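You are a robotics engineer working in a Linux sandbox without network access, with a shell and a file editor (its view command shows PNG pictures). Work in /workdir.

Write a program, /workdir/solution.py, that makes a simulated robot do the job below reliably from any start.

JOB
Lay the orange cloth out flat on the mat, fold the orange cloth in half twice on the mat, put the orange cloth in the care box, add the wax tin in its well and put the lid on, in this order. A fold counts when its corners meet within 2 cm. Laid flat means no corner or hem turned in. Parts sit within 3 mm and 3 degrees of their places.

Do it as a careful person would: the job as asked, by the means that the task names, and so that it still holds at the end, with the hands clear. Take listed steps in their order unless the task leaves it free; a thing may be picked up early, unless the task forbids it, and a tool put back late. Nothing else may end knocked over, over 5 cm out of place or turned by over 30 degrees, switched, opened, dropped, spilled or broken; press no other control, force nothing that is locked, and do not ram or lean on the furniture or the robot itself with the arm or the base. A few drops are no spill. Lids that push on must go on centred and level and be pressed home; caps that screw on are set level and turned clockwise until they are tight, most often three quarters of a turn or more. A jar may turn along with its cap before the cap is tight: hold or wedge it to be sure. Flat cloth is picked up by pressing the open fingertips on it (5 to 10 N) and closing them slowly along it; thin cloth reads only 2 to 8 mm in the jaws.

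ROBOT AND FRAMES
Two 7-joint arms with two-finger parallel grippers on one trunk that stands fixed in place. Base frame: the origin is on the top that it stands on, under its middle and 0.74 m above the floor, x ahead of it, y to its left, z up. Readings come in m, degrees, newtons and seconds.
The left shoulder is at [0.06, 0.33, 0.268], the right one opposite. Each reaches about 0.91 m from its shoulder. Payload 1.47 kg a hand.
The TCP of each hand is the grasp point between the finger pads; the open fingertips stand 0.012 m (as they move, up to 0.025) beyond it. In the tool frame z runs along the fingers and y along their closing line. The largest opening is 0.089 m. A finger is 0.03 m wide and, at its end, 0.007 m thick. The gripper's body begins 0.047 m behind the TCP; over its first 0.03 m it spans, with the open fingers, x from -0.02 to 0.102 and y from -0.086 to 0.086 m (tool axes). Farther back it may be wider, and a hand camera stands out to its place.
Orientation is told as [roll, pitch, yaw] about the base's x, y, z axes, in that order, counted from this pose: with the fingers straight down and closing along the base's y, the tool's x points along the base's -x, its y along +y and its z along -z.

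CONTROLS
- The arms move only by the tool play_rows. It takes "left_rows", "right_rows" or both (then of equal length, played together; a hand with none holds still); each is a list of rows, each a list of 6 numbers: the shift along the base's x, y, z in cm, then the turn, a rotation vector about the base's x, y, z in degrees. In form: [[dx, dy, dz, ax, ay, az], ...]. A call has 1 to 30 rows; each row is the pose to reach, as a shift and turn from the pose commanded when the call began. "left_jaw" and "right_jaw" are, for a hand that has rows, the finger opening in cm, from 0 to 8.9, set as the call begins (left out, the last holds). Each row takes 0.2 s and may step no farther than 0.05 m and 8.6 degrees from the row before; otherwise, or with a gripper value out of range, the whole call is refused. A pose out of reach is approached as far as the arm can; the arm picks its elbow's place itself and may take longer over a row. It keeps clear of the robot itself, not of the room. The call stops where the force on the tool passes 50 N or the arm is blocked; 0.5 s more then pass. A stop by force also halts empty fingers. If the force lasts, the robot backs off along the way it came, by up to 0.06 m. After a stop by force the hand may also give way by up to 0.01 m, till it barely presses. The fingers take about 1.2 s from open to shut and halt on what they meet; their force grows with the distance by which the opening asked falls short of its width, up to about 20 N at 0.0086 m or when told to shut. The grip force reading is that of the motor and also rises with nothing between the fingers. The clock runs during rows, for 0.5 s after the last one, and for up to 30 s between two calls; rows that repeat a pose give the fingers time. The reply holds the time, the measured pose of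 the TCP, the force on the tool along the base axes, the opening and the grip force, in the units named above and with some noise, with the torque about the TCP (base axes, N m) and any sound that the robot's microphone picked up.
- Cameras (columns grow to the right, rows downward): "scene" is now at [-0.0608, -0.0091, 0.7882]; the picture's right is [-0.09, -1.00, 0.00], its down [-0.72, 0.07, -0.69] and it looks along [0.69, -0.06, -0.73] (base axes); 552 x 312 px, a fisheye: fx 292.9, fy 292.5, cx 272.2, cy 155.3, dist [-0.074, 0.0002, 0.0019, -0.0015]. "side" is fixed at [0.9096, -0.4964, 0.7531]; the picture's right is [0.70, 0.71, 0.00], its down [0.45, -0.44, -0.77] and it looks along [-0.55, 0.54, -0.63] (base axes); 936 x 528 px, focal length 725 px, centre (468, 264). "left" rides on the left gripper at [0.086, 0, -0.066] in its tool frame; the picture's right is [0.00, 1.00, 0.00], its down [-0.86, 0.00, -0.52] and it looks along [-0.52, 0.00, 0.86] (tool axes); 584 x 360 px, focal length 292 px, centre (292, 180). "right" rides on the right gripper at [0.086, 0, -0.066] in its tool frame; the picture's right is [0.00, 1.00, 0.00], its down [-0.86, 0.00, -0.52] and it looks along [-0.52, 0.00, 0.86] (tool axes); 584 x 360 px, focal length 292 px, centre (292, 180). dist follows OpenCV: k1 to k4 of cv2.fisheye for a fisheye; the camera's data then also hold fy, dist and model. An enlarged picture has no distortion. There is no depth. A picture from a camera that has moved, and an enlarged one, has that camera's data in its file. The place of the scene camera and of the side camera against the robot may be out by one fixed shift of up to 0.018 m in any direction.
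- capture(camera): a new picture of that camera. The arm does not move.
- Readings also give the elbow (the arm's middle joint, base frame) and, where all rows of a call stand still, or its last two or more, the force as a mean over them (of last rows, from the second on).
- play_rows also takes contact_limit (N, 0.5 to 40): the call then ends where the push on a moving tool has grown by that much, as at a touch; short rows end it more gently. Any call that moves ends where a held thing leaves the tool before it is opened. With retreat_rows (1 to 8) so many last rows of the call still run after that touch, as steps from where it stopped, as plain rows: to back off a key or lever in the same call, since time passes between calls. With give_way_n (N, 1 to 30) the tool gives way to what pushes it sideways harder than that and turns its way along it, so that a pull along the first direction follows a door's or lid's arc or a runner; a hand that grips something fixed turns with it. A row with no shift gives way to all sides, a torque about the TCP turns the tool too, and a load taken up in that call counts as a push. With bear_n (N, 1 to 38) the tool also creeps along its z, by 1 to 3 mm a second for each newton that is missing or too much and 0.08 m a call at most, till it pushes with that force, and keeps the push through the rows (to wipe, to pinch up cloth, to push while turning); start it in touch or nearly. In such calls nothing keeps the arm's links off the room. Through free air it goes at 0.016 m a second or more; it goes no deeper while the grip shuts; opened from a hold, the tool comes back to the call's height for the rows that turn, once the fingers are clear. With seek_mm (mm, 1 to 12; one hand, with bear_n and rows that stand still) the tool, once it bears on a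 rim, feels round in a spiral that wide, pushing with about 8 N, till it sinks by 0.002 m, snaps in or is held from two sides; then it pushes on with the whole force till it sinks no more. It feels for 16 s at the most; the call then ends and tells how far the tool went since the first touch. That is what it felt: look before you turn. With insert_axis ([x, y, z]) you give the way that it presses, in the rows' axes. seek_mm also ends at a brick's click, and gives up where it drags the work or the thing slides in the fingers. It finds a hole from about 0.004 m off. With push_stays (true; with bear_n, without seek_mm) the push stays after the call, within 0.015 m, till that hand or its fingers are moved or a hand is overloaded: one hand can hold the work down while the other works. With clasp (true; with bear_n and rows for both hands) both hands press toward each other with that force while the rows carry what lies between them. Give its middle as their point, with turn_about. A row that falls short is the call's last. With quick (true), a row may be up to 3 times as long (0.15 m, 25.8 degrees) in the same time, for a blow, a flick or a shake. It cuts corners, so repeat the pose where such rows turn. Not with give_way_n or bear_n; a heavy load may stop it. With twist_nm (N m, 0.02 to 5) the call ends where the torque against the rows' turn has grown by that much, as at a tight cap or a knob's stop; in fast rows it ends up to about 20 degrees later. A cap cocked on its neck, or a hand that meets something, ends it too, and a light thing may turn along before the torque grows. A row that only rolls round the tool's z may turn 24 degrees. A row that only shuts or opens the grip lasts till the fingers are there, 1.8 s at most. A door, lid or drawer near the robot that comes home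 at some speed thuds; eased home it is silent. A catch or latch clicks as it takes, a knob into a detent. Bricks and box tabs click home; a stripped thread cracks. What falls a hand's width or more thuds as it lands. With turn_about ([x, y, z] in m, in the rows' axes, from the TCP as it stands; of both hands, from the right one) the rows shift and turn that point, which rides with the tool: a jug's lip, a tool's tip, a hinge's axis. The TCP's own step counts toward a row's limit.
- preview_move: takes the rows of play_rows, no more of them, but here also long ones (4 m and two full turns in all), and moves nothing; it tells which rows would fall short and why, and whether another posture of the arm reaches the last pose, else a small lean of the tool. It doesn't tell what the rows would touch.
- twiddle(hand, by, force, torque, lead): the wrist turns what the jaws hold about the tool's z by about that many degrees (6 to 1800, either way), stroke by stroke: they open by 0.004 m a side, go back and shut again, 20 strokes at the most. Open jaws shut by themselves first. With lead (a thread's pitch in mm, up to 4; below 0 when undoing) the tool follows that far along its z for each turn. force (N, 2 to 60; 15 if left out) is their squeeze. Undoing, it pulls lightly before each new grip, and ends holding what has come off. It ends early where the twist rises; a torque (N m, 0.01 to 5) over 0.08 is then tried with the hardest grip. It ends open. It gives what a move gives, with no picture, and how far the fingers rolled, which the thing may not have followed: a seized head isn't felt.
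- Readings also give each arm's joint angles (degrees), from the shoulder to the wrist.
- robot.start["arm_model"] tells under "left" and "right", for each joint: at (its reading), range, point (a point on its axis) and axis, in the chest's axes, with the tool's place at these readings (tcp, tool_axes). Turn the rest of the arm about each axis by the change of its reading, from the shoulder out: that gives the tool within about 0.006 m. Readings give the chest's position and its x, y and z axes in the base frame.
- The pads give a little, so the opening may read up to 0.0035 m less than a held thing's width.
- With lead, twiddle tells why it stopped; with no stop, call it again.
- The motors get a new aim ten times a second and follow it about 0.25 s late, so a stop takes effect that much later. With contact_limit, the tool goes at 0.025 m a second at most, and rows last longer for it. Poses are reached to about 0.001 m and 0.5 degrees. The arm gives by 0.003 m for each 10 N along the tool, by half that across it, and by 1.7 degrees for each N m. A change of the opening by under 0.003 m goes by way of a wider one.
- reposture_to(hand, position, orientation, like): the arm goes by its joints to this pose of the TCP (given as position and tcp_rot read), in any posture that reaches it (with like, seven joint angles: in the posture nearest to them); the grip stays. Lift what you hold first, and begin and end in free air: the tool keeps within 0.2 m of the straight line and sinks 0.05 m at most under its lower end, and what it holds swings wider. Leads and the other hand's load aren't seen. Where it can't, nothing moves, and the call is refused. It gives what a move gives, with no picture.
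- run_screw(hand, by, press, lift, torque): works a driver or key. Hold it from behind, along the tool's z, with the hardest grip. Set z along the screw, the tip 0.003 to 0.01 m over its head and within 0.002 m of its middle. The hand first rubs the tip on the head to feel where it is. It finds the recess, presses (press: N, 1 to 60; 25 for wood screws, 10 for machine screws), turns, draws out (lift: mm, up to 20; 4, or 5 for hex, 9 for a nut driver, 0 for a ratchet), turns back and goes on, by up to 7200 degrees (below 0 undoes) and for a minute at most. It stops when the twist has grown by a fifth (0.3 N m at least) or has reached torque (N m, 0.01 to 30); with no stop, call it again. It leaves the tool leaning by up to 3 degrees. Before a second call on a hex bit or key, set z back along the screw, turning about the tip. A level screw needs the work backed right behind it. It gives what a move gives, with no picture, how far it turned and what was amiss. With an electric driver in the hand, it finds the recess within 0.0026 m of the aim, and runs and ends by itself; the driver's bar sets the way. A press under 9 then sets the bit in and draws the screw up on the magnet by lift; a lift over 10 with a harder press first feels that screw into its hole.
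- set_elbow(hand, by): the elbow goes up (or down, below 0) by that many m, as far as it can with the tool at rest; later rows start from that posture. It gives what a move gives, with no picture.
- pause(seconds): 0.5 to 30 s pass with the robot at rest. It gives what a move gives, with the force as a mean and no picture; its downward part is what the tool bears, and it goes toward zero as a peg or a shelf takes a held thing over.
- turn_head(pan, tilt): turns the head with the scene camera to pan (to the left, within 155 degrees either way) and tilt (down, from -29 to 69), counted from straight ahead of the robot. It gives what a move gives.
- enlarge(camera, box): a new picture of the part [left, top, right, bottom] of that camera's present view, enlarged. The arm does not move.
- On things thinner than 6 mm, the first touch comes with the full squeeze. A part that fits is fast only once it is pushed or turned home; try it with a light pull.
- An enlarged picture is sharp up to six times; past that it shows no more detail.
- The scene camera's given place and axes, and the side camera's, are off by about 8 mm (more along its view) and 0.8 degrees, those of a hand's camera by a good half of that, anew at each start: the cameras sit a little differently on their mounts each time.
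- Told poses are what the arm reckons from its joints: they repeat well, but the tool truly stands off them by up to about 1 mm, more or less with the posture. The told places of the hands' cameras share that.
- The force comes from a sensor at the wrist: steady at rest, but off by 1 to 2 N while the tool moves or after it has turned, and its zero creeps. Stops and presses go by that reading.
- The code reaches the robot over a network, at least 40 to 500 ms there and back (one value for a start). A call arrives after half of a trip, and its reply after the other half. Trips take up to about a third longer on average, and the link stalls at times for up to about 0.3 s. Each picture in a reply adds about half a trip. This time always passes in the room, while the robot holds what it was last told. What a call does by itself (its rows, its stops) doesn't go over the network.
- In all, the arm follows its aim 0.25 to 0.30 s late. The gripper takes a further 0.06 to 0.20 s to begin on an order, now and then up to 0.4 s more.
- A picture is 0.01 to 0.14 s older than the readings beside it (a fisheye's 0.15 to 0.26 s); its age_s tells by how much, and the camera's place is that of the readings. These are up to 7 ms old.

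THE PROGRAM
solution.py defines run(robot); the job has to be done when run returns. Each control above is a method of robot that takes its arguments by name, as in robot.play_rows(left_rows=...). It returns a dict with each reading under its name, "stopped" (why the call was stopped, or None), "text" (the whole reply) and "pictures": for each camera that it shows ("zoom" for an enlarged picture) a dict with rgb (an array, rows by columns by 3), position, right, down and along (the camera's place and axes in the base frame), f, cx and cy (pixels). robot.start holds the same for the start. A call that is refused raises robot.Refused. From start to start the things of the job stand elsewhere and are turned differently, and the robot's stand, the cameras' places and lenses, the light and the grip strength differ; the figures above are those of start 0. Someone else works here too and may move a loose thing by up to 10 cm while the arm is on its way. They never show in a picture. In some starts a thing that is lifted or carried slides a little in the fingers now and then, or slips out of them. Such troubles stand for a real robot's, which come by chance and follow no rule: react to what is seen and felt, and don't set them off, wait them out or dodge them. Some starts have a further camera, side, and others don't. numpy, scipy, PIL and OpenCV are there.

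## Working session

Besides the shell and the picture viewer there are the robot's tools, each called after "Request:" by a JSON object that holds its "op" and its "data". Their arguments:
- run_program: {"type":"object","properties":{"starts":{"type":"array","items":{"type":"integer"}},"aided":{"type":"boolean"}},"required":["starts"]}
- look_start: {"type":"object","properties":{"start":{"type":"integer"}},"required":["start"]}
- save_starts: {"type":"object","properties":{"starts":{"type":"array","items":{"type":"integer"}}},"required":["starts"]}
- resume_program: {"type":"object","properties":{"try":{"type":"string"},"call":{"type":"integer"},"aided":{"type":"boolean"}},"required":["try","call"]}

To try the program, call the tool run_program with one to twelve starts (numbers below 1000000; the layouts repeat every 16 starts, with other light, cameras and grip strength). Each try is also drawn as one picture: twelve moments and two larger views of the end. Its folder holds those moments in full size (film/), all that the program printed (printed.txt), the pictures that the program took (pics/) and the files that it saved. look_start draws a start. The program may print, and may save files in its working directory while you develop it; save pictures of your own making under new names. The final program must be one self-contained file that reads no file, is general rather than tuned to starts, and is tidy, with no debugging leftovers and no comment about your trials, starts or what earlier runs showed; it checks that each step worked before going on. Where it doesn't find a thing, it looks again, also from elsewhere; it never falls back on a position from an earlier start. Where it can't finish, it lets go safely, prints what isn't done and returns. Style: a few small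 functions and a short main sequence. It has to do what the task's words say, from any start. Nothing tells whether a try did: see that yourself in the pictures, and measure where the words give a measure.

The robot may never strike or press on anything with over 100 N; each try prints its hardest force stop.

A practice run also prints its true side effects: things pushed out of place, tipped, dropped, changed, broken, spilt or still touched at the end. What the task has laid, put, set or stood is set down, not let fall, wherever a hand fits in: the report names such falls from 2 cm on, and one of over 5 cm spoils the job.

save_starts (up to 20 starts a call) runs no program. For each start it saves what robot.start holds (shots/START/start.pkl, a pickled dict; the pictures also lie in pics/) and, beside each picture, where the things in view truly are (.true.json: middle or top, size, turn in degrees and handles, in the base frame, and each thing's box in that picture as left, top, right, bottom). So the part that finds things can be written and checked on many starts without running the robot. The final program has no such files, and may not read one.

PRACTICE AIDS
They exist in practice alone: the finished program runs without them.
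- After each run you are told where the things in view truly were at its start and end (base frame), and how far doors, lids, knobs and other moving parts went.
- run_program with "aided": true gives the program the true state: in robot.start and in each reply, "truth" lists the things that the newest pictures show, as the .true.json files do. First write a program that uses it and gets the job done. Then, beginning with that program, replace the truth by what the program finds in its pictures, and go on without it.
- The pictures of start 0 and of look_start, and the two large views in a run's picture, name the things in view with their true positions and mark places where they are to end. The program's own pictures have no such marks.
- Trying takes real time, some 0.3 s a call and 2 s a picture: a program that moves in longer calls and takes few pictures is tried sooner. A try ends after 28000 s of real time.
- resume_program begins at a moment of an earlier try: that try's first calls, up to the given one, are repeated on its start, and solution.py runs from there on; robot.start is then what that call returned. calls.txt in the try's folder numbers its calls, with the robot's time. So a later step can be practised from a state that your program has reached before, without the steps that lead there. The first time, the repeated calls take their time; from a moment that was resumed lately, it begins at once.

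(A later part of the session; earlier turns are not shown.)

```bash
cd /workdir; cat fin/e_cloth.py
```

```text
# ---------------------------------------------------------------- seeing the cloth

SIDE = .295
Tip = namedtuple('Tip', 'xy angle inward')


def orange(view):
    """Which pixels show the cloth."""
    red, blue = view.tint[..., 0], view.tint[..., 1]
    strong = (red > .6) & (red - blue > 1)
    redness = view.rgb[..., 0].astype(np.float32) - view.rgb[..., 1] * np.exp(view.camera.balance(view.rgb)[0] + .15)
    level = np.percentile(redness[strong], 60) if strong.any() else 255
    return (np.clip(redness / level, 0, 1) * (red > .4) * (red - blue > .5)).astype(np.float32)


class Cloth:
    """The cloth's outline from above, in counter-clockwise steps of 2 mm."""

    def __init__(self, view, near, z=.005, half=.36):
        self.view, self.grid = view, Map(near, half, .001, z)
        mask = (self.grid.draw(view, orange(view)) > .45).astype(np.uint8)
        mask = cv2.morphologyEx(mask, cv2.MORPH_CLOSE, np.ones((7, 7), np.uint8))
        contours = cv2.findContours(mask, cv2.RETR_EXTERNAL, cv2.CHAIN_APPROX_NONE)[0]
        contour = max(contours, key=cv2.contourArea, default=np.zeros((1, 1, 2), np.int32))
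        self.share = cv2.contourArea(contour) * (self.grid.cell / SIDE) ** 2
        if self.share > .05:
            self.mask = cv2.drawContours(np.zeros_like(mask), [contour], -1, 1, -1).astype(np.float32)
            self.middle = self.grid.xy(np.argwhere(self.mask).mean(0)[::-1])
            ring = self.grid.xy(gaussian_filter1d(contour[::-1, 0].astype(float), 1.5, axis=0, mode='wrap'))
            length = np.cumsum(norm(ring - np.roll(ring, 1, 0)))
            self.outline = np.array([np.interp(np.arange(0, length[-1], .002), length, v) for v in ring.T]).T

    def covers(self, xy):
        return sample(self.mask, self.grid.pixel(xy) + .5)

    def tips(self):
        """The points of the outline that stick out."""
        def angles(steps):
            back, ahead = (np.roll(self.outline, k, 0) - self.outline for k in (steps, -steps))
            return np.degrees(np.arctan2(cross(ahead, back), (ahead * back).sum(1))) % 360

        def inward(xy):
            around = way(np.arange(0, 360, 6)).T * np.array([.02, .035, .05])[:, None, None]
            return heading((around * self.covers(xy + around)[..., None]).sum((0, 1)))
        angle = (angles(8) + angles(20)) / 2
        sharpest = (angle < 145) & (angle <= minimum_filter1d(angle, 25, mode='wrap'))
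        return [Tip(xy, degrees, inward(xy)) for xy, degrees in zip(self.outline[sharpest], angle[sharpest])]

    def quad(self):
        """The corners of four straight lines fitted to the outline."""
        corners = cv2.boxPoints(cv2.minAreaRect(self.outline.astype(np.float32)))
        for _ in range(2):
            starts, ways = corners, unit(np.roll(corners, -1, 0) - corners)
            side = abs(cross(ways, self.outline[:, None] - starts)).argmin(1)
            if np.bincount(side, minlength=4).min() < 5:
                break
            lines = np.array([cv2.fitLine(self.outline[side == k].astype(np.float32), cv2.DIST_L1, 0, 1e-4, 1e-4)[:, 0]
                              for k in range(4)])
            ways, starts, before = lines[:, :2], lines[:, 2:], np.roll(lines, 1, 0)
            corners = starts + ways * (cross(before[:, 2:] - starts, before[:, :2]) / cross(ways, before[:, :2]))[:, None]
        return corners

    def is_flat(self):
        corners = self.quad()
        gaps = norm(corners[:, None] - self.outline).min(1)
        return self.share > .97 and norm(corners - np.roll(corners, 1, 0)).min() > .965 * SIDE and gaps.max() < .008


def spot_cloth(views):
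    """Where the views show most of the cloth's colour."""
    grid = Map(*WORK_AREA, .005, .01)
    amount = cv2.GaussianBlur(sum(grid.draw(view, orange(view)) for view in views), (0, 0), 8)
    return grid.xy(np.unravel_index(amount.argmax(), amount.shape)[::-1])


def see_cloth(rig, near):
    """The cloth from straight above; the table is searched if it is not near the given place."""
    searches = wide_searches(rig)
    for _ in range(5):
        hand = 'left' if near[1] > -.04 else 'right'
        park(rig, other(hand))
        cloth = Cloth(rig.look(hand, near, .54, lean=26), near)
        if cloth.share <= .05:
            near = spot_cloth(next(searches, [cloth.view]))
        elif norm(cloth.middle - near) > .13:
            near = cloth.middle
        else:
            return cloth
    raise Trouble('the cloth was not found')


# ---------------------------------------------------------------- handling the cloth

CLOTH_TOP, TABLE_EDGE = .0045, .21
SIGNS = {'left': 1, 'right': -1}


def work_spot(mat):
    """The place on the mat, near its middle, where both hands work with ease."""
    away = mat.xy - SHOULDER['left']
    return mat.xy + np.clip(max(0, .4 - norm(away)) * unit(away), -.035, .035)


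def pitched(hand, xy, facing):
    """Tool axes that put both fingertips on the table, or None."""
    return leaned(hand, at(xy, CLOTH_TOP), hand_down(facing), facing, 32)


def touch_down(rig, grips, opening, force):
    """Presses the open fingertips on the cloth; grips gives each hand's place and tool axes."""
    def poses(gap, apart=np.zeros(2)):
        return {hand: tip_pose(at(xy + SIGNS[hand] * apart, CLOTH_TOP + gap + .015 * abs(axes[2, 0])), axes, opening)
                for hand, (xy, axes) in grips.items()}
    between = grips['left'][0] - grips['right'][0] if len(grips) > 1 else np.ones(2)
    rig.travel(poses(.09, unit(between) * np.clip(.25 - norm(between), 0, .1) / 2), opening)
    rig.move({hand: [pose] for hand, pose in poses(.04).items()}, .03)
    rig.move({hand: [pose] for hand, pose in poses(.002).items()}, .01, contact_limit=9)
    if max(rig.tip(hand)[2] for hand in grips) > .03:
        rig.shift(grips, .1 * UP)
        raise Trouble('something is in the way of the fingers')
    press(rig, grips, force)


def has_cloth(rig, hands):
    return all(.001 < rig.opening(hand) < .025 for hand in hands)


def pinch(rig, grips, opening=.06):
    """Gathers cloth between the fingers; tells whether every hand has some."""
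    touch_down(rig, grips, opening, 9)
    if rig.hold(grips, 4, jaw=0, bear_n=9):
        rig.hold(grips, 4, jaw=0)
    st(rig, 'pinch', grips)
    if has_cloth(rig, grips):
        return True
    let_go(rig, grips, opening)
    return False


class Hold:
    """One or two hands that hold the cloth and carry it as one."""

    def __init__(self, rig, hands, upright=False):
        self.rig, self.hands = rig, list(hands)
        self.middle = np.mean([rig.tip(hand)[:2] for hand in hands], 0)
        self.line = heading(rig.tip('left') - rig.tip('right'))
        self.axes = {hand: hand_down(split(rig.axes(hand))[0]) if upright else rig.axes(hand) for hand in hands}
        self.span = self.spacing()

    def spacing(self):
        return norm(self.rig.tip('left') - self.rig.tip('right')) * (len(self.hands) - 1)

    def go(self, keys, step=.035, **options):
        """Each key is a place, a height, a turn about the vertical and a further tilt as a matrix."""
        waypoints = {hand: [] for hand in self.hands}
        for (xy, z, spin, tilt), hand in product(keys, self.hands):
            tip = at(xy + SIGNS[hand] * self.span / 2 * way(self.line + spin), z)
            axes = leaned(hand, tip, tilt @ turn(np.radians(spin) * UP) @ self.axes[hand])
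            if axes is None:
                raise Trouble(f'the {hand} hand cannot reach that far with the cloth')
            waypoints[hand].append(tip_pose(tip, axes))
        return self.rig.move(waypoints, step, **options)

    def lift(self, xy, z, spin):
        self.go([(self.middle + share * (xy - self.middle), height * z, share * spin, np.eye(3))
                 for share, height in ((0, .15), (.2, .55), (.5, .85), (.75, 1), (1, 1))], .045)

    def tighten(self, xy, z, spin, most):
        """Draws the hands apart until the cloth between them is taut."""
        self.span = most
        self.go([(xy, z, spin, np.eye(3))], .005, contact_limit=1.5)
        self.span = self.spacing() - .005

    def lay(self, end, toward, spin, profile):
        """Lays the hanging cloth down; the profile gives the way left to go, the height and the roll."""
        self.go([(end - left * way(toward), z, spin, leaning(roll, toward)) for left, z, roll in profile])

    def release(self, opening, toward, reach):
        """Opens the fingers and draws them off forward, which tips the gathered edge over."""
        self.rig.hold(self.hands, 2, jaw=opening)
        self.rig.shift(self.hands, at(reach * way(toward), .012), at(reach * way(toward), .1), step=.025)


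# ---------------------------------------------------------------- laying the cloth flat

# For each kind of spread: how far before the mat's middle it ends, the stroke's length, its first and last height.
STROKES = {'diagonal': (.15, .23, .21, .014), 'side': (.16, .25, .245, .014), 'hem': (.235, .305, .27, .004)}


def pinch_place(cloth, tip, facing, deeper):
    """The place nearest to a tip where both fingertips stand on cloth; a narrow tip is taken astride."""
    feet = np.array(list(product((-.013, 0, .013), (-.035, -.03, .03, .035)))) @ np.array([way(facing), way(facing + 90)])
    places = Map(tip.xy, .056, .002, 0).points[..., :2].reshape(-1, 2)
    distance = np.where(cloth.covers(places[:, None] + feet).min(1) > .5, norm(places - tip.xy), 1)
    return deeper * way(tip.inward) + (places[distance.argmin()] if distance.min() < .056 else tip.xy + .035 * way(tip.inward))


def grip_choices(cloth, mat, hand, tip, line, deeper, spin=0):
    """Pinches at a tip that close about square to a line and allow a later turn, as (cost, place, tool axes)."""
    choices = []
    for facing in line + np.add.outer((0, 180), (-45, -30, -15, 0, 15, 30, 45)).ravel():
        xy = pinch_place(cloth, tip, facing, deeper)
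        axes, twist = pitched(hand, xy, facing), wrap(facing - bearing(hand, xy))
        later = twist + spin + wrap(bearing(hand, xy) - bearing(hand, work_spot(mat)))
        if axes is not None and max(abs(twist), abs(later)) < 145 and mat.local(xy)[1] > .03 - TABLE_EDGE:
            choices.append((3 * np.sin(np.radians(facing - line)) ** 2 + abs(axes[2, 0]), xy, axes))
    return sorted(choices, key=lambda choice: choice[0])


def pair_grips(cloth, mat, right, left, deeper):
    """The cost and the grips for two tips, with room for the hands and arms beside each other."""
    along = unit(left.xy - right.xy)
    if min(norm(np.linspace(SHOULDER[hand], near.xy, 20) - far.xy).min()
           for hand, near, far in (('left', left, right), ('right', right, left))) < .14:
        return np.inf, None

    def room(axes, inward):
        return max(.06, .12 * max(axes[:2, 0] @ inward, 0) + .086 * abs(axes[:2, 1] @ inward)) - .07 * axes[:2, 2] @ inward

    choices = [grip_choices(cloth, mat, hand, tip, heading(along), deeper, wrap(mat.yaw - heading(along)))
               for hand, tip in zip(HANDS, (left, right))]
    return min(((a[0] + b[0], {'left': a[1:], 'right': b[1:]}) for a, b in product(*choices)
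                if norm(a[1] - b[1]) > .015 + room(a[2], -along) + room(b[2], along)),
               key=lambda plan: plan[0], default=(np.inf, None))


def draw_out(rig, mat, hand, inward):
    """Drags the cloth, which leaves the hand toward inward, out over the mat; a corner ends up trailing."""
    park(rig, other(hand))
    toward = (mat.yaw + 90) / 2
    end = work_spot(mat) + .15 * way(toward)
    start = at(end - .5 * way(toward), .4)
    sides = bearing(hand, start), bearing(hand, end)
    slack = 142 - abs(sides[1] - sides[0]) / 2
    twist = np.clip(wrap(split(rig.axes(hand))[0] + toward + 180 - inward - np.mean(sides)), -slack, slack)
    rig.shift([hand], max(.01, .22 - rig.tip(hand)[2]) * UP)
    if has_cloth(rig, [hand]):
        rig.travel({hand: tip_pose(start, leaned(hand, start, hand_down(np.mean(sides) + twist)))})
        Hold(rig, [hand], upright=True).lay(end, toward, 0, ((.44, .32, 0), (.32, .23, 0), (.18, .14, 0), (.07, .065, 0), (0, .012, 0)))
    if not has_cloth(rig, [hand]):
        return 'lost', []
    let_go(rig, [hand], .04)
    return 'trail', [end]


def trail(rig, cloth, mat, handled, deeper, chance):
    """Picks the cloth up by the tip that is likeliest a corner, and drags it out."""
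    def cost(tip):
        return tip.angle / 40 - norm(tip.xy - np.mean(handled or [cloth.middle], 0)) / .05 + chance.normal(0, .3)
    for tip, hand in product(sorted(cloth.tips(), key=cost), ('right', 'left')):
        choices = grip_choices(cloth, mat, hand, tip, tip.inward, deeper)
        if choices and norm(tip.xy - SHOULDER[hand]) < .7 and abs(bearing(hand, tip.xy) + 10 * SIGNS[hand]) < 82:
            dbg(rig, cloth, {hand: choices[0][1:]}, .06, 'trail')
            park(rig, other(hand))
            return draw_out(rig, mat, hand, tip.inward) if pinch(rig, {hand: choices[0][1:]}) else ('lost', [])
    raise Trouble('the cloth is out of reach')


def spread(rig, mat, grips, kind):
    """Hangs the cloth between both hands and lays it toward the table's edge, a hem even over that edge."""
    if not pinch(rig, grips):
        return 'lost', []
    hold, toward = Hold(rig, HANDS, upright=True), mat.yaw - 90
    lane = mat.local(work_spot(mat))[0] * (1 if kind == 'hem' else 2)
    top, spin = mat.point([lane, STROKES[kind][1] - STROKES[kind][0]]), wrap(mat.yaw - hold.line)
    hold.span -= .004
    hold.lift(top, .31, spin); span0 = hold.span
    if has_cloth(rig, HANDS):
        hold.tighten(top, .31, spin, .37); log('   span %.3f %.3f' % (span0, hold.span)); st(rig, 'taut')
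    holding = [hand for hand in HANDS if has_cloth(rig, [hand])]
    if len(holding) < 2:
        return draw_out(rig, mat, holding[0], mat.yaw + 90 + 90 * SIGNS[holding[0]]) if holding else ('lost', [])
    if kind == 'hem' and not .21 < hold.span < .29:
        kind = 'side'
    reach, length, high, low = STROKES[kind]
    hold.lay(mat.point([lane, -reach]), toward, spin, [(share * length, max(low, height * high), 0) for share, height in
                                                       ((1, 1), (.8, .83), (.5, .55), (.25, .28), (.07, .1), (0, 0))])
    handled = [rig.tip(hand)[:2] for hand in HANDS]
    if kind == 'hem':
        hold.release(.03, toward, .045)
    else:
        let_go(rig, HANDS, .045)
    return kind, handled


def pair_plans(cloth, mat, last, handled, deeper, chance):
    """Ways to take the cloth by two tips that may be corners, as (cost, grips, kind of spread)."""
    for right, left in permutations(cloth.tips(), 2):
        along, angles = left.xy - right.xy, np.array([right.angle, left.angle])
        length, offsets = norm(along), cross(unit(along), cloth.outline - right.xy)
        stale = np.array([any(norm(tip.xy - place) < .1 for place in handled) for tip in (right, left)])
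        doubt = (np.maximum(angles - 108, 0) / (20 + 30 * stale)).sum() + (0, .5, 2)[stale.sum()] + chance.normal(0, .15)
        cost = doubt + max(.27 - length, 2 * (length - .31), 0) / .05 + min(offsets.max(), -offsets.min()) / .03
        kind = 'hem' if cloth.share > .6 and offsets.mean() < 0 else 'side'
        if last == 'trail':
            cost, kind = min((cost + 1, kind), (doubt + max(.34 - length, 0) / .035, 'diagonal'))
        if length > .17 and cost < 3 and abs(wrap(heading(along) - (mat.yaw + 90) / 2)) < 88:
            strain, grips = pair_grips(cloth, mat, right, left, deeper)
            yield cost + strain / 2 + abs(wrap(heading(along) - mat.yaw)) / 120, grips, kind


def draw_in(rig, cloth, mat):
    """Slides a cloth whose far hem hangs over the table's edge on to the mat, if the rest of it is flat."""
    corners = cloth.quad()
    right, left = sorted(corners[np.argsort(mat.local(corners)[:, 1])[2:]], key=lambda corner: mat.local(corner)[0])
    gaps = norm(np.array([right, left])[:, None] - cloth.outline).min(1)
    if norm(left - right) < .965 * SIDE or gaps.max() > .009 or cloth.share < .6:
        return False
    along, front = unit(left - right), way(mat.yaw - 90)
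    slide = mat.xy + .8 * (work_spot(mat) - mat.xy) - SIDE / 2 * front - (left + right) / 2
    places = {'left': left - .055 * along + .035 * front, 'right': right + .055 * along + .035 * front}
    grips = {hand: (xy, leaned(hand, at(xy + slide - .03 * front, 0), hand_down(mat.yaw - 90), mat.yaw - 90))
             for hand, xy in places.items()}
    dbg(rig, cloth, grips, .07, 'draw')
    touch_down(rig, grips, .07, 7)
    rig.command({hand: [[*100 * share * slide, 0, 0, 0, 0] for share in np.arange(1, 16) / 15] for hand in HANDS}, bear_n=7); st(rig, 'drawn')
    rig.shift(HANDS, .1 * UP)
    return True


def lay_flat(rig, mat, near, chance):
    """Works on the cloth until it lies flat on the mat."""
    last, handled, misses = '', [], 0
    for _ in range(MOVES):
        cloth = see_cloth(rig, near)
        if cloth.is_flat() and abs(mat.local(cloth.outline)).max() < mat.half[0] + .003:
            dbg(rig, cloth, {}, 0, 'FLAT')
            return cloth
        near, deeper = work_spot(mat), .01 * (misses % 3)
        if (last == 'hem' or last != 'draw' and cloth.is_flat()) and draw_in(rig, cloth, mat):
            last, handled = 'draw', []
            continue
        cost, *plan = min(pair_plans(cloth, mat, last, handled, deeper, chance), key=lambda plan: plan[0], default=[np.inf])
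        if cost < {'trail': 1.8, 'diagonal': 3.2}.get(last, 2.6) and norm(cloth.middle - near) < .2:
            dbg(rig, cloth, plan[0], .06, '%s %.1f' % (plan[1], cost))
            move = spread(rig, mat, *plan)
        else:
            move = trail(rig, cloth, mat, handled, deeper, chance)
        last, handled, misses = (last, handled, misses + 1) if move[0] == 'lost' else (*move, 0)
    raise Trouble('the cloth did not come to lie flat')
```

```bash
cd /workdir; cat fin/e_fold.py fin/z_debug.py; echo ------; cat src/h6.py; echo -----; cat src/h7.py; cat src/q.py; echo ----; cat src/h5.py
```

```text
# ---------------------------------------------------------------- folding and packing the cloth

BAY, BOX_FLOOR = np.array([0, -.029]), .005
P = dict(off1=.0095, in1=.016, near_in=.015, near_pitch=22, far_in=.02, far_pitch=0, off2=.002, grip_in=.035)


def middles(cloth, line):
    """The middles of the two opposite sides that follow each other along a heading."""
    corners = cloth.quad()
    halves = (corners + np.roll(corners, 1, 0)) / 2
    ahead = np.argmax((halves - np.roll(halves, 2, 0)) @ way(line))
    return halves[ahead - 2], halves[ahead]


def fold(rig, grips, end, toward):
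    """Lifts the cloth by its middle line, so that the halves hang together, and lays it down toward a heading."""
    if not pinch(rig, grips):
        return False
    hold = Hold(rig, HANDS)
    spin = wrap(toward + 90 - hold.line + 90) % 180 - 90
    hold.go([(hold.middle, .06, 0, np.eye(3)), (hold.middle, .16, 0, np.eye(3)),
             (end - .2 * way(toward), .17, spin, np.eye(3))], .03); st(rig, 'hang'); toward and (gaps(rig, 'hang'), peek(rig, at(end - .2 * way(toward), .09)))
    hold.lay(end, toward, spin, ((.195, .135, -5), (.13, .1, -15), (.06, .05, -25), (0, .016, -30))); toward and gaps(rig, 'down')
    hold.release(.02, toward, .035)
    return True


def folding_spot(mat, box):
    """Where on the mat the half-folded cloth lies well for both hands, away from the box."""
    room = mat.half - .005 - abs(mat.axes()) @ [.08, .15]
    return mat.point(np.clip([-mat.local(box.xy)[0], mat.local([.37, .12])[1]], -room, room))


def fold_once(rig, cloth, mat, spot):
    """The first fold; the lower half is left a little longer, so that a fingertip can get at both layers."""
    right, left = middles(cloth, mat.yaw)
    line = heading(left - right)
    places = {'left': left - P['in1'] * way(line), 'right': right + P['in1'] * way(line)}
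    grips = {hand: (xy + P['off1'] * way(line + 90), pitched(hand, xy, line)) for hand, xy in places.items()}
    dbg(rig, cloth, grips, .06, 'fold 1')
    return fold(rig, grips, spot + [.06, 0], 0)


def fold_again(rig, cloth, spot):
    """The second fold; the hands lean apart to leave each other room."""
    near, far = middles(cloth, 0)
    line = heading(far - near)
    aside = P['off2'] * way(line - 90)
    grips = {'left': (far - P['far_in'] * way(line) + aside, hand_down(line, -P['far_pitch'])),
             'right': (near + P['near_in'] * way(line) + aside, hand_down(line + 180, -P['near_pitch']))}
    dbg(rig, cloth, grips, .06, 'fold 2', .17)
    return fold(rig, grips, spot + [0, .035], 90)


def pack(rig, cloth, box):
    """Takes the folded cloth by the corner where both folds meet and lays it along the bay's diagonal."""
    corners = cloth.quad()
    corner = corners[np.argmax(corners.sum(1))]
    outward = heading(corner - cloth.middle)
    xy = corner - P['grip_in'] * way(outward)
    bay = box.point(BAY)
    toward = min(box.yaw + np.array([45, 135, 225, 315]),
                 key=lambda side: max(norm(bay + reach * way(side) - SHOULDER['left']) for reach in (-.1, .07)) + abs(wrap(side - 60)) / 500)
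    grips = {'left': (xy, pitched('left', xy, outward))}
    dbg(rig, cloth, grips, .07, 'pack %d' % toward, .17)
    park(rig, 'right')
    if not pinch(rig, grips, .07):
        return False
    hold = Hold(rig, ['left'], upright=True)
    spin = wrap(toward - outward)
    hold.go([(xy - .02 * way(outward), .05, 0, np.eye(3)), (xy - .1 * way(outward), .14, 0, np.eye(3)),
             (xy - .13 * way(outward), .27, 0, np.eye(3)), (bay - .11 * way(toward), .27, spin, np.eye(3))], .03); st(rig, 'hang'); gaps(rig, 'hang'); peek(rig, at(bay - .11 * way(toward), .15))
    hold.lay(bay + .075 * way(toward), toward, spin, ((.185, .2, 0), (.15, .16, -5), (.1, .11, -10), (.05, .06, -15), (0, .02, -15))); gaps(rig, 'down')
    let_go(rig, ['left'], .03)
    return True



# ======== debug wrapper (not part of the final program)
import pickle
np.set_printoptions(precision=4, suppress=True, linewidth=160)
_log=open('log.txt','w'); _tr=open('trace.txt','w'); _print=print
def log(*a): _print(*a,file=_log,flush=True)
class Spy:
    def __init__(s,robot): s.r=robot; s.start=robot.start; s.Refused=robot.Refused; s.truth={}; s.take(robot.start); s.n=0; s.clock=0
    def take(s,r):
        for t in r.get('truth') or []: s.truth[t['name']+('' if 'centre' in t else '_top')]=t
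    def __getattr__(s,name):
        f=getattr(s.r,name)
        def g(**k):
            r=f(**k); s.n+=1; s.take(r)
            if 'left_position' in r and name not in('capture','enlarge','preview_move'):
                s.clock=r['clock']; _tr.write('%.1f '%r['clock']+' | '.join('%s %s F%s o%s q%s'%tuple(r[h+k] for k in ('_position','_tcp_rot','_contact_force','_opening','_joint angles')) for h in HANDS)+' #%d\n'%s.n); _tr.flush()
            if r.get('stopped'): log('   STOP #%d'%s.n,r['clock'],r['stopped'][:130])
            return r
        return g
def sidezoom(rig,p,half=.07,cam='side'):
    if 'side' not in rig.robot.start['pictures'] and not hasattr(rig,'sp'):
        try: rig.sp=rig.robot.capture(camera='side')['pictures']['side']
        except Exception: return
    sp=rig.sp if hasattr(rig,'sp') else rig.robot.start['pictures']['side']
    d=np.array(p,float)-sp['position']; z=d@sp['along']; c=np.array([d@sp['right'],d@sp['down']])*sp['f']/z+[sp['cx'],sp['cy']]; k=half*sp['f']/z
    try: rig.robot.enlarge(camera='side',box=[int(v) for v in (max(0,c[0]-k*1.77),max(0,c[1]-k),min(935,c[0]+k*1.77),min(527,c[1]+k))])
    except Exception as e: log('zoom refused')
def st(rig,tag,hs=HANDS): log('  ',tag,*['%s F%s o=%.4f'%(rig.tip(h),rig.state[h+'_contact_force'],rig.opening(h)) for h in hs],'t',rig.state['clock'],'#',rig.robot.n)
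def true_pose(rig,thing):
    t=rig.robot.truth[{'mat':'mat_top','lid':'box lid'}.get(thing.name,thing.name)]; return np.r_[t.get('centre',t.get('top'))[:2],t['yaw']]
_N=[0]
def own(rig,tag=''):
    t=rig.robot.truth.get('orange cloth')
    if not t: return None
    c=np.array(t['own_corners']); log('   own',tag,t['own_corners'],t['lies_open'],t['top_z']); return c
def dbg(rig,cloth,grips,w,txt,half=.27):
    g=Map(cloth.middle,half,.001,.005); im=np.ascontiguousarray(g.draw(cloth.view,cloth.view.rgb)[::-1,::-1].transpose(1,0,2))
    I=lambda p:tuple((g.size-1-g.pixel(p)[::-1]).round().astype(int).tolist())
    for t,a,_ in cloth.tips(): cv2.putText(im,'%d'%a,I(t),0,.6,(255,255,255),2)
    log('#%d call %d t %.0f'%(_N[0],rig.robot.n,rig.state['clock']),txt,'share %.3f'%cloth.share); c=own(rig)
    if cloth.share>.6: q=cloth.quad(); log('   quad',norm(q-np.roll(q,1,0)),norm(q[:,None]-cloth.outline).min(1))
    if c is not None:
        for k,p in enumerate(c): cv2.circle(im,I(p),6,(0,255,255),2)
    for h,(p,R) in grips.items():
        x,y=unit(R[:2,0]),unit(R[:2,1])
        for sg in (-1,1): cv2.line(im,I(p+sg*y*(w/2+.0035)-x*.015),I(p+sg*y*(w/2+.0035)+x*.015),(255,0,255) if h=='left' else (60,120,255),6)
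    cv2.putText(im,txt,(5,g.size-10),0,1.3,(255,255,0),3)
    cv2.imwrite('dbg_%02d.png'%_N[0],im[...,::-1]); _N[0]+=1
def quick(robot):
    rig=Rig(Spy(robot)); mat,box,lid,tin=make_things()
    views=survey(rig,mat,[box,lid,tin]); log('mat',mat.pose.tolist(),rig.cameras['left'].mount.tolist(),rig.cameras['left'].greens[0].tolist(),'box',box.pose.tolist(),'lid',lid.pose.tolist(),'tin',tin.pose.tolist())
    return rig,mat,box,lid,tin,views
def gaps(rig,tag):
    rig.view('left'); t=rig.robot.truth.get('orange cloth')
    c=np.array(t['own_corners']); d=norm(c[:,None]-c)
    log('   gaps',tag,(c*1000).round().astype(int).tolist(),(d[np.triu_indices(4,1)]*1000).round().astype(int).tolist(),t['lies_open'],t['top_z'])
def peek(rig,p,half=.12):
    if PEEK: sidezoom(rig,p,half)
PEEK=True
def resumed(robot,matpose,mount=None,green=None,boxpose=None):
    rig=Rig(Spy(robot)); mat,box,lid,tin=make_things(); mat.pose=np.array(matpose,float)
    if mount: rig.cameras['left'].mount=np.array(mount)
    if green: rig.cameras['left'].greens=[np.array(green)]*5
    if boxpose: box.pose=np.array(boxpose,float)
    rig.hold(HANDS,1)
    return rig,mat,box,lid,tin
------
MOVES=10
def corners(rig):
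    rig.view('right'); t=rig.robot.truth['orange cloth']; return (np.array(t['own_corners'])*1000).round().astype(int).tolist()
def roll_load(rig,h):
    R=rig.axes(h); T=np.array(rig.state[h+'_torque'])-np.cross(rig.tip(h)-rig.position(h),rig.force(h))
    return T@at(unit(R[:2,0]),0)
def tq(rig,tag): log('      tq',tag,*['%s %.3f roll %.2f'%(h,roll_load(rig,h),np.degrees(rig.axes(h)[2,1])) for h in HANDS])
def shots(rig,p,half=.05): peek(rig,p,.11); [rig.zoom(h,rig.view(h),rig.tip(h),half) for h in HANDS]
def run(robot):
    rig,mat,box,lid,tin=resumed(robot,*ARGS[min(ARGS,key=lambda t:abs(t-Q['t']))])
    spot=folding_spot(mat,box)
    cloth=Cloth(rig.view('left'),spot)
    start,goal=middles(cloth,90); toward=heading(goal-start); u=way(toward); v=way(toward-90); log(start,goal,toward)
    op,pin,F=Q['op'],Q['pin'],Q['F']; roll=leaning(Q['roll'],toward)
    grips={h:(start+(pin-op/2)*u+SIGNS[h]*Q['half'][h]*v, roll@hand_down(toward-90*SIGNS[h],-Q['pitch'][h])) for h in HANDS}
    touch_down(rig,grips,op,F); st(rig,'touch'); tq(rig,'touch')
    n=Q['n']
    for k in range(Q['level']):
        rig.command({h:[[0,0,0,*(3*roll_load(rig,h)*at(unit(rig.axes(h)[:2,0]),0))]]*2 for h in HANDS},bear_n=F); tq(rig,'level')
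    for k in range(n):
        o=op*(1-(k+1)/n)
        rig.command({h:[[*100*s*op/n/2*u*Q['follow'],0,0,0,0] for s in (.33,.67,1)] for h in HANDS},o,bear_n=F); st(rig,'step'); tq(rig,'step')
        if k==n//2-1: shots(rig,at(start,0)); log(corners(rig))
    rig.hold(HANDS,2,jaw=0); st(rig,'shut'); shots(rig,at(start,0)); log(corners(rig))
    hold=Hold(rig,HANDS); mid=(start+goal)/2; r=norm(goal-start)/2-pin
    spin=wrap(toward-90-hold.line); hold.axes={h:hand_down(toward-90*SIGNS[h],-Q['carry'][h]) for h in HANDS}
    key=lambda s,z,roll:(mid+s*r*u,z,0,leaning(roll,toward))
    hold.go([key(-.9,.035,0),key(-.5,.075,0),key(0,.09,-10)],.025); st(rig,'up'); gaps(rig,'up'); shots(rig,at(mid,.05),.08)
    hold.go([key(.5,.075,-20),key(.85,.04,-30),key(Q['end'],.02,-35)],.025); st(rig,'down'); gaps(rig,'down'); shots(rig,at(mid+.07*u,.02),.08)
    hold.release(.035,toward,.04)
    cloth=see_cloth(rig,spot+.07*u); gaps(rig,'QUARTER'); peek(rig,at(cloth.middle,0),.1)
    dbg(rig,cloth,{},0,'Q',.17)
-----
MOVES=10
def corners(rig):
    rig.view('right'); t=rig.robot.truth['orange cloth']; return (np.array(t['own_corners'])*1000).round().astype(int).tolist()
def roll_load(rig,h):
    R=rig.axes(h); T=np.array(rig.state[h+'_torque'])-np.cross(rig.tip(h)-rig.position(h),rig.force(h))
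    return T@at(unit(R[:2,0]),0)
H=['right']
def see(rig,tag,pic=True):
    log(tag,rig.tip('right'),rig.force('right'),'o %.4f'%rig.opening('right'),'tq %.2f'%roll_load(rig,'right'),corners(rig))
    if pic: rig.zoom('right',rig.view('right'),rig.tip('right')+.01*UP,.035)
def trial(rig,corner,u,pin,inside,steps,F=7):
    op=pin+.004; v=np.array([1.,0]); axes=leaning(1.8,heading(u))@hand_down(180)
    touch_down(rig,{'right':(corner+(pin-op/2)*u+inside*v,axes)},op,F); see(rig,'touch',False)
    for o,follow,rise,pic in steps:
        d=at(follow*(op-o)/2*u,rise); op=o
        rig.command({'right':[[*100*s*d,0,0,0] for s in (.33,.67,1)]},o,**({} if rise else dict(bear_n=F))); see(rig,'step %.3f'%o,pic)
    rig.shift(H,at(.01*u,.05)); see(rig,'lifted')
    rig.shift(H,at(-.035*u,-.04)); rig.hold(H,3,jaw=.05); rig.shift(H,at(-.02*u,.02),at(-.02*u,.08)); see(rig,'free',False)
def run(robot):
    rig,mat,box,lid,tin=resumed(robot,*ARGS[min(ARGS,key=lambda t:abs(t-266))])
    park(rig,'left')
    A,B=np.array([.295,-.087]),np.array([.295,.2105]); Y=np.array([0,1.])
    exec(TRIALS)
TRIALS='''
trial(rig,A,Y,.054,.012,[(.052,1,0,1),(.047,1,0,1),(.041,1,0,1),(.035,1,0,1),(.026,1,.01,1),(0,0,.002,1)])
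trial(rig,B,-Y,.054,.012,[(.04,0,0,1),(0,0,0,1)])
'''
----
MOVES=10
def corners(rig):
    rig.view('right'); t=rig.robot.truth['orange cloth']; return (np.array(t['own_corners'])*1000).round().astype(int).tolist()
def slide(rig,hands,offset,force,rows,**k):
    return rig.command({hand:[[*100*share*offset,0,0,0,0] for share in np.arange(1,rows+1)/rows] for hand in hands},bear_n=force,**k)
def rim(cloth,xy,line):
    d=cloth.outline-xy; s=d[(abs(abs(cross(way(line),d))-.03)<.008)&(abs(d@way(line))<.04)]
    return xy+np.median(s@way(line))*way(line)
def roll_load(rig,h):
    R=rig.axes(h); T=np.array(rig.state[h+'_torque'])-np.cross(rig.tip(h)-rig.position(h),rig.force(h))
    return T@at(unit(R[:2,0]),0)
def tq(rig,tag): log('      tq',tag,*['%s %.3f roll %.2f'%(h,roll_load(rig,h),np.degrees(rig.axes(h)[2,1])) for h in HANDS])
def hang_lay(rig,end,toward,taut,shake=0):
    hold=Hold(rig,HANDS)
    spin = wrap(toward + 90 - hold.line + 90) % 180 - 90; top=end - .2 * way(toward)
    hold.go([(hold.middle, .06, 0, np.eye(3)), (hold.middle, .16, 0, np.eye(3)), (top, .17, spin, np.eye(3))], .03); st(rig, 'hang'); gaps(rig, 'hang'); toward and (peek(rig, at(top, .09)),[rig.zoom(h,rig.view(h),rig.tip(h)-.03*UP,.08) for h in HANDS])
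    if toward:
        base=dict(hold.axes)
        for a,b in Q['unpitch']:
            hold.axes={'left':leaning(a,hold.line)@base['left'],'right':leaning(b,hold.line+180)@base['right']}; hold.go([(top,.17,spin,np.eye(3))],.02); rig.hold(HANDS,2); st(rig,'unpitch'); gaps(rig,'unpitch %d %d'%(a,b)); peek(rig,at(top,.09)); rig.zoom('left',rig.view('left'),rig.tip('left')-.03*UP,.08)
    if taut: s0=hold.span; hold.tighten(top, .17, spin, hold.span+.02); hold.span+=.004; st(rig, 'taut %.4f %.4f'%(s0,hold.span)); gaps(rig, 'taut'); toward and peek(rig, at(top, .09))
    if shake:
        hold.go([(top+s*way(toward),.17,spin,np.eye(3)) for s in (shake,-shake,shake,-shake,shake,-shake,0)],.048); rig.hold(HANDS,3); gaps(rig, 'shaken'); peek(rig, at(top, .09))
    hold.lay(end, toward, spin, ((.195, .135, -5), (.13, .1, -15), (.06, .05, -25), (0, .016, -30))); toward and gaps(rig, 'down')
    hold.release(.02, toward, .035)
def run(robot):
    rig,mat,box,lid,tin=resumed(robot,*ARGS[min(ARGS,key=lambda t:abs(t-Q['t']))])
    spot=folding_spot(mat,box)
    if Q['first']:
        cloth=Cloth(rig.view('left'),work_spot(mat))
        right, left = middles(cloth, mat.yaw); line = heading(left - right)
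        places = {'left': left - P['in1'] * way(line), 'right': right + P['in1'] * way(line)}
        pinch(rig,{hand: (xy, pitched(hand, xy, line)) for hand, xy in places.items()})
        hang_lay(rig,spot+[.06,0],0,1)
        cloth=see_cloth(rig,spot); gaps(rig,'HALF'); dbg(rig,cloth,{},0,'H',.17)
    else: cloth=Cloth(rig.view('left'),spot)
    near,far=middles(cloth,0); line=heading(far-near); log(near,far); near,far=rim(cloth,near,line),rim(cloth,far,line); log(near,far,line)
    u=way(line); heel=lambda p:.015*np.cos(np.radians(p)); drag=Q['drag']; op=Q['op']; F=Q['F']
    grips={'left':(far-(heel(Q['fp'])+Q['fa'])*u,hand_down(line,-Q['fp'])),'right':(near+(heel(Q['np'])+.009)*u,hand_down(line+180,-Q['np']))}
    touch_down(rig,grips,op,6); st(rig,'touch'); tq(rig,'touch')
    slide(rig,['right'],drag*u,6,4); st(rig,'slid')
    back=-(rig.tip('right')[:2]-grips['right'][0])@u-.009+Q['na']
    rig.move({'right':[(rig.position('right')+o,grips['right'][1]) for o in (.01*UP,at(back*u,.01),at(back*u,.004))],'left':[(rig.position('left')+o*UP,grips['left'][1]) for o in (.005,.005,.004)]},.01); st(rig,'moved'); log(corners(rig)); rig.hold(HANDS,2); tq(rig,'air')
    zero={h:roll_load(rig,h) for h in HANDS}
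    press(rig,HANDS,F); st(rig,'pressed'); tq(rig,'pressed')
    for k in range(Q['level']):
        rig.command({h:[[0,0,0,*(Q['gain']*(roll_load(rig,h)-zero[h])*at(unit(rig.axes(h)[:2,0]),0))]]*2 for h in HANDS},bear_n=F); st(rig,'level'); tq(rig,'level')
    if Q['mid']: rig.hold(HANDS,3,jaw=Q['mid'],bear_n=F); st(rig,'mid'); tq(rig,'mid'); log(corners(rig)); [rig.zoom(h,rig.view(h),rig.tip(h),.04) for h in HANDS]
    if rig.hold(HANDS,4,jaw=0,bear_n=F): rig.hold(HANDS,4,jaw=0)
    st(rig,'pinched'); tq(rig,'pinched'); log(corners(rig))
    peek(rig,at((near+far)/2,0),.1); rig.zoom('right',rig.view('right'),at(near,.01),.04); rig.zoom('left',rig.view('left'),at(far,.01),.04)
    hang_lay(rig,spot+[0,.035],90,Q['taut'],Q['shake'])
    cloth=see_cloth(rig,spot); gaps(rig,'QUARTER'); peek(rig,at(cloth.middle,0),.1)
    dbg(rig,cloth,{},0,'Q',.17)
```

```bash
cd /workdir; cat fin/b_vision.py fin/d_find.py
```

```text
# ---------------------------------------------------------------- pictures

# Colours as log(red/green), log(blue/green) against the table's own colour: middle and spread.
TINTS = {'table': ((0., 0.), (.11, .15)), 'mat': ((.15, .38), (.12, .15)),
         'wood': ((.35, .08), (.13, .2)), 'brass': ((.47, -.9), (.2, .55))}


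def chroma(rgb):
    smooth = cv2.GaussianBlur(rgb.astype(np.float32), (0, 0), .8) + 2
    return np.log(smooth[..., [0, 2]] / smooth[..., [1]])


def sample(image, uv):
    uv = np.asarray(uv, np.float32) - .5
    return cv2.remap(image, uv[..., 0], uv[..., 1], cv2.INTER_LINEAR)


class Camera:
    """What is learnt about a hand camera: the error of its mount and its colour cast."""

    def __init__(self):
        self.mount = np.zeros(6)
        self.greens = []

    def balance(self, rgb):
        tint = chroma(rgb).reshape(-1, 2)
        green = tint[(tint < -.12).all(1)]
        if len(green) > .1 * len(tint) and len(self.greens) < 5:
            self.greens.append(np.median(green, 0))
        return np.median(self.greens, 0) if self.greens else np.array([-.3, -.23])


class View:
    """One picture of a hand camera."""

    def __init__(self, picture, camera):
        self.rgb, self.camera = picture['rgb'], camera
        self.focal, self.middle = picture['f'], np.array([picture['cx'], picture['cy']])
        self.told_place = np.array(picture['position'])
        self.told_axes = np.array([picture[k] for k in ('right', 'down', 'along')])
        self.tint = chroma(self.rgb) - camera.balance(self.rgb).astype(np.float32)
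        rows, columns = np.indices(self.rgb.shape[:2])
        across, down = (columns - self.middle[0]) / self.focal, (rows - self.middle[1]) / self.focal
        self.clear = ((down < .15) | (abs(across) < .33)).astype(np.float32)

    def place(self):
        return self.told_place + self.camera.mount[3:] @ self.told_axes

    def axes(self):
        return turn(self.camera.mount[:3]) @ self.told_axes

    def project(self, points):
        local = (points - self.place()) @ self.axes().T
        return self.middle + self.focal * local[..., :2] / np.maximum(local[..., 2:], 1e-3)

    def like(self, colour):
        """How much each pixel looks like that colour, from 0 to 1."""
        middle, spread = TINTS[colour]
        return np.exp(-(((self.tint - middle) / spread) ** 2).sum(-1) ** 2).astype(np.float32)


class Map:
    """A square grid on a level plane; columns run along x, rows along y."""

    def __init__(self, middle, half, cell, z):
        self.origin, self.cell = np.asarray(middle, float) - half, cell
        self.size = int(2 * half / cell)
        self.points = at(self.xy(np.dstack(np.indices((self.size, self.size))[::-1])), z)

    def xy(self, pixel):
        return self.origin + np.asarray(pixel) * self.cell

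    def pixel(self, xy):
        return (np.asarray(xy)[..., :2] - self.origin) / self.cell

    def draw(self, view, image):
        return sample(image, view.project(self.points))

    def blend(self, views, colour, unseen):
        total, weight = .01 * unseen, .01
        for view in views:
            steep = ((view.place()[2] / norm(self.points - view.place())) ** 8).astype(np.float32)
            seen = self.draw(view, view.clear) * steep
            total, weight = total + seen * self.draw(view, view.like(colour)), weight + seen
        return total / weight


class Thing:
    """A rigid thing with an upright outline, at x, y and a turn in degrees."""

    def __init__(self, name, colour, size, foot, top, pattern, round=False):
        self.name, self.colour, self.foot, self.top = name, colour, foot, top
        self.half, self.pattern, self.round = np.array(size) / 2, pattern, round
        self.pose = np.zeros(3)

    @property
    def xy(self):
        return self.pose[:2].copy()

    @property
    def yaw(self):
        return self.pose[2]

    def axes(self):
        return np.array([way(self.yaw), way(self.yaw + 90)])

    def point(self, local):
        return self.xy + np.asarray(local) @ self.axes()

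    def local(self, xy):
        return (np.asarray(xy)[..., :2] - self.xy) @ self.axes().T

    def outline(self):
        """Points round the outline and their outward directions, in the thing's own axes."""
        if self.round:
            outward = way(np.arange(0, 360, 6)).T
            return outward * self.half, outward
        outward = np.repeat(way(np.arange(0, 360, 90)).T, 20, 0)
        along = np.tile(np.linspace(-.92, .92, 20), 4)[:, None] * outward[:, ::-1]
        return (outward + along) * self.half, outward


def locate(thing, views, middle, half, avoid=()):
    """Sets the thing roughly where its pattern of colours fits best; returns the fit, up to 1."""
    grid = Map(middle, half, .005, thing.top)
    layers = {part[0]: grid.blend(views, part[0], .3) for part in thing.pattern}
    free = np.ones((grid.size, grid.size), bool)
    for other, distance in avoid:
        free &= norm(grid.points[..., :2] - other) > distance
    reach = int((norm(thing.half) + .03) / grid.cell)
    offsets = (np.dstack(np.indices((2 * reach + 1,) * 2)[::-1]) - reach) * grid.cell
    best = -1
    for yaw in [0] if thing.round else range(0, 360, 3):
        local, score = offsets @ np.array([way(yaw), way(yaw + 90)]).T, free
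        for colour, wanted, inside in thing.pattern:
            kernel = inside(local[..., 0], local[..., 1]).astype(np.float32)
            share = cv2.filter2D(layers[colour], -1, kernel / kernel.sum(), borderType=cv2.BORDER_CONSTANT)
            score = score * (share if wanted else 1 - share)
        if score.max() > best:
            best = score.max()
            thing.pose = np.r_[grid.xy(np.unravel_index(score.argmax(), score.shape)[::-1]), yaw]
    return max(best, 0) ** (1 / len(thing.pattern))


def edges(thing, view, reach):
    """Finds the thing's silhouette within reach pixels of where it is expected."""
    local, outward = thing.outline()
    outward, xy = outward @ thing.axes(), thing.point(local)
    z = np.where(((view.place()[:2] - xy) * outward).sum(1) > 0, thing.foot, thing.top)
    uv = view.project(at(xy, z))
    along = unit(view.project(at(xy + .001 * outward[:, ::-1] * [-1, 1], z)) - uv + 1e-9)
    normal = along[:, ::-1] * [-1, 1]
    steps = np.arange(-reach - 2.5, reach + 2.6, .5)
    lines = uv[:, None] + steps[:, None] * normal[:, None]
    colour, like = sample(view.rgb.astype(np.float32), lines), sample(view.like(thing.colour), lines)
    change = norm(colour[:, 7:-3] - colour[:, 3:-7])
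    score = change * np.clip(like[:, :-10] - like[:, 10:], 0, 1)
    peak = abs(steps[5:-5] - steps[5:-5][score.argmax(1)][:, None]) <= 1.5
    weight = peak * change ** 4 + 1e-9
    found = uv + normal * ((weight * steps[5:-5]).sum(1) / weight.sum(1))[:, None]
    good = (score.max(1) > 8) & (sample(view.clear, lines).min(1) > .9)
    return local[good], z[good], found[good], normal[good]


def refine(things, views, calibrate=False):
    """Fits the things, and on request the camera's mount, to the edges seen; returns the share that fits."""
    camera = views[0].camera
    for reach in (12, 6, 3, 2):
        hits = [(thing, view, *edges(thing, view, reach)) for thing in things for view in views]
        start = np.concatenate([thing.pose for thing in things] + [camera.mount] * calibrate)
        scale = np.r_[[.01, .01, 3.] * len(things), [.008] * 6 * calibrate]

        def misses(step):
            values = start + step * scale
            for k, thing in enumerate(things):
                thing.pose = values[3 * k:3 * k + 3]
            if calibrate:
                camera.mount = values[-6:]
            return np.concatenate([((view.project(at(thing.point(local), z)) - found) * normal).sum(1)
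                                   for thing, view, local, z, found, normal in hits] + [.3 * step])

        fit = least_squares(misses, np.zeros(len(start)), loss='cauchy', f_scale=reach / 5)
        left = misses(fit.x)[:-len(start)]
    return (abs(left) < 1).sum() / sum(len(thing.outline()[0]) for thing in things)


def patch(x0, x1, y0, y1):
    return lambda x, y: (x > x0) & (x < x1) & (y > y0) & (y < y1)


def band(half_x, half_y, width):
    return lambda x, y: abs(np.maximum(abs(x) - half_x, abs(y) - half_y) - width / 2) < width / 2


def make_things():
    mat = Thing('mat', 'mat', (.39, .39), 0, .003, [
        ('mat', True, patch(-.19, .19, -.19, .19)),
        ('table', True, band(.195, .195, .015)), ('table', False, band(.17, .17, .02))])
    box = Thing('care box', 'wood', (.211, .262), 0, .056, [
        ('wood', True, band(.095, .121, .01)), ('wood', True, patch(-.105, .105, .121, .131)),
        ('mat', False, patch(-.1, .1, -.125, .06)), ('wood', False, patch(-.085, .055, .075, .115)),
        ('table', False, patch(-.1, .1, -.125, .06)), ('table', False, patch(-.095, .095, .07, .13)),
        ('wood', False, band(.11, .135, .02))])
    lid = Thing('lid', 'wood', (.211, .262), .005, .013, [
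        ('wood', True, patch(-.085, .085, -.11, .11)), ('wood', True, band(.085, .11, .02)),
        ('wood', False, band(.107, .133, .015))])
    tin = Thing('wax tin', 'brass', (.046, .046), 0, .032, [
        ('brass', True, lambda x, y: np.hypot(x, y) < .021),
        ('brass', False, lambda x, y: abs(np.hypot(x, y) - .04) < .008)], round=True)
    return mat, box, lid, tin


# ---------------------------------------------------------------- finding things

PARKED = {'left': (np.array([.33, .45, .3]), hand_down(20)), 'right': (np.array([.3, -.45, .3]), hand_down(-20))}
WORK_AREA = np.array([.35, .15]), .7


def other(hand):
    return HANDS[hand == 'left']


def park(rig, hand):
    if norm(rig.position(hand) - PARKED[hand][0]) > .02:
        rig.travel({hand: PARKED[hand]})


def sweep(rig, hand, sides=(80, 15, -45), radius=.35):
    """Views of the table from high above, round the hand's shoulder."""
    park(rig, other(hand))
    sign = 1 if hand == 'left' else -1
    return [rig.look(hand, SHOULDER[hand] + radius * way(sign * side), .55) for side in sides]


def wide_searches(rig):
    """Ever more views of the table, for as long as the caller asks for them."""
    views = []
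    for hand, sides, radius in (('left', (80, 15, -45), .35), ('right', (20, -35), .3), ('left', (-30, 10, 50), .5)):
        views += sweep(rig, hand, sides, radius)
        yield views


def face_front(mat, views):
    """Turns the mat's frame so that its -y side is the one at the table's edge."""
    grid = Map(mat.xy, .5, .01, 0)
    table, local = grid.blend(views, 'table', 0), mat.local(grid.points)
    beyond = [table[local @ way(side - 90) > .23].mean() + (way(mat.yaw + side - 90)[0] < 0) for side in (0, 90, 180, 270)]
    mat.pose[2] = wrap(mat.yaw + 90 * np.argmin(beyond))


def survey(rig, mat, loose):
    """Finds the mat, calibrates the left camera on it, and notes roughly where the loose things are."""
    for views in wide_searches(rig):
        if locate(mat, views, *WORK_AREA) > .65:
            break
    else:
        raise Trouble('the mat was not found')
    park(rig, 'right')
    spot = SHOULDER['left'] + max(.33, norm(mat.xy - SHOULDER['left'])) * unit(mat.xy - SHOULDER['left'])
    views = views + [rig.look('left', spot, .5, -65), rig.look('left', spot, .45, 65)]
    refine([mat], [view for view in views if view.camera is rig.cameras['left']], calibrate=True)
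    face_front(mat, views)
    for thing in loose:
        locate(thing, views, *WORK_AREA)
    return views


def sight(thing, view, near):
    """Fits the thing to one view, about a place where it is expected; tells whether it is there."""
    return locate(thing, [view], near, .17 + norm(thing.half)) > .65 and refine([thing], [view]) > .5


def find(rig, thing, height, hand='left'):
    """Measures the thing from straight above, searching the table if it is not where it was last seen."""
    searches = wide_searches(rig)
    for _ in range(6):
        expected = thing.xy
        park(rig, other(hand))
        view = rig.look(hand, expected, height)
        if not sight(thing, view, expected):
            if locate(thing, next(searches, [view]), *WORK_AREA) < .5:
                thing.pose[:2] = expected
        elif norm(thing.xy - expected) < .04:
            return view
    raise Trouble(f'the {thing.name} was not found')
```

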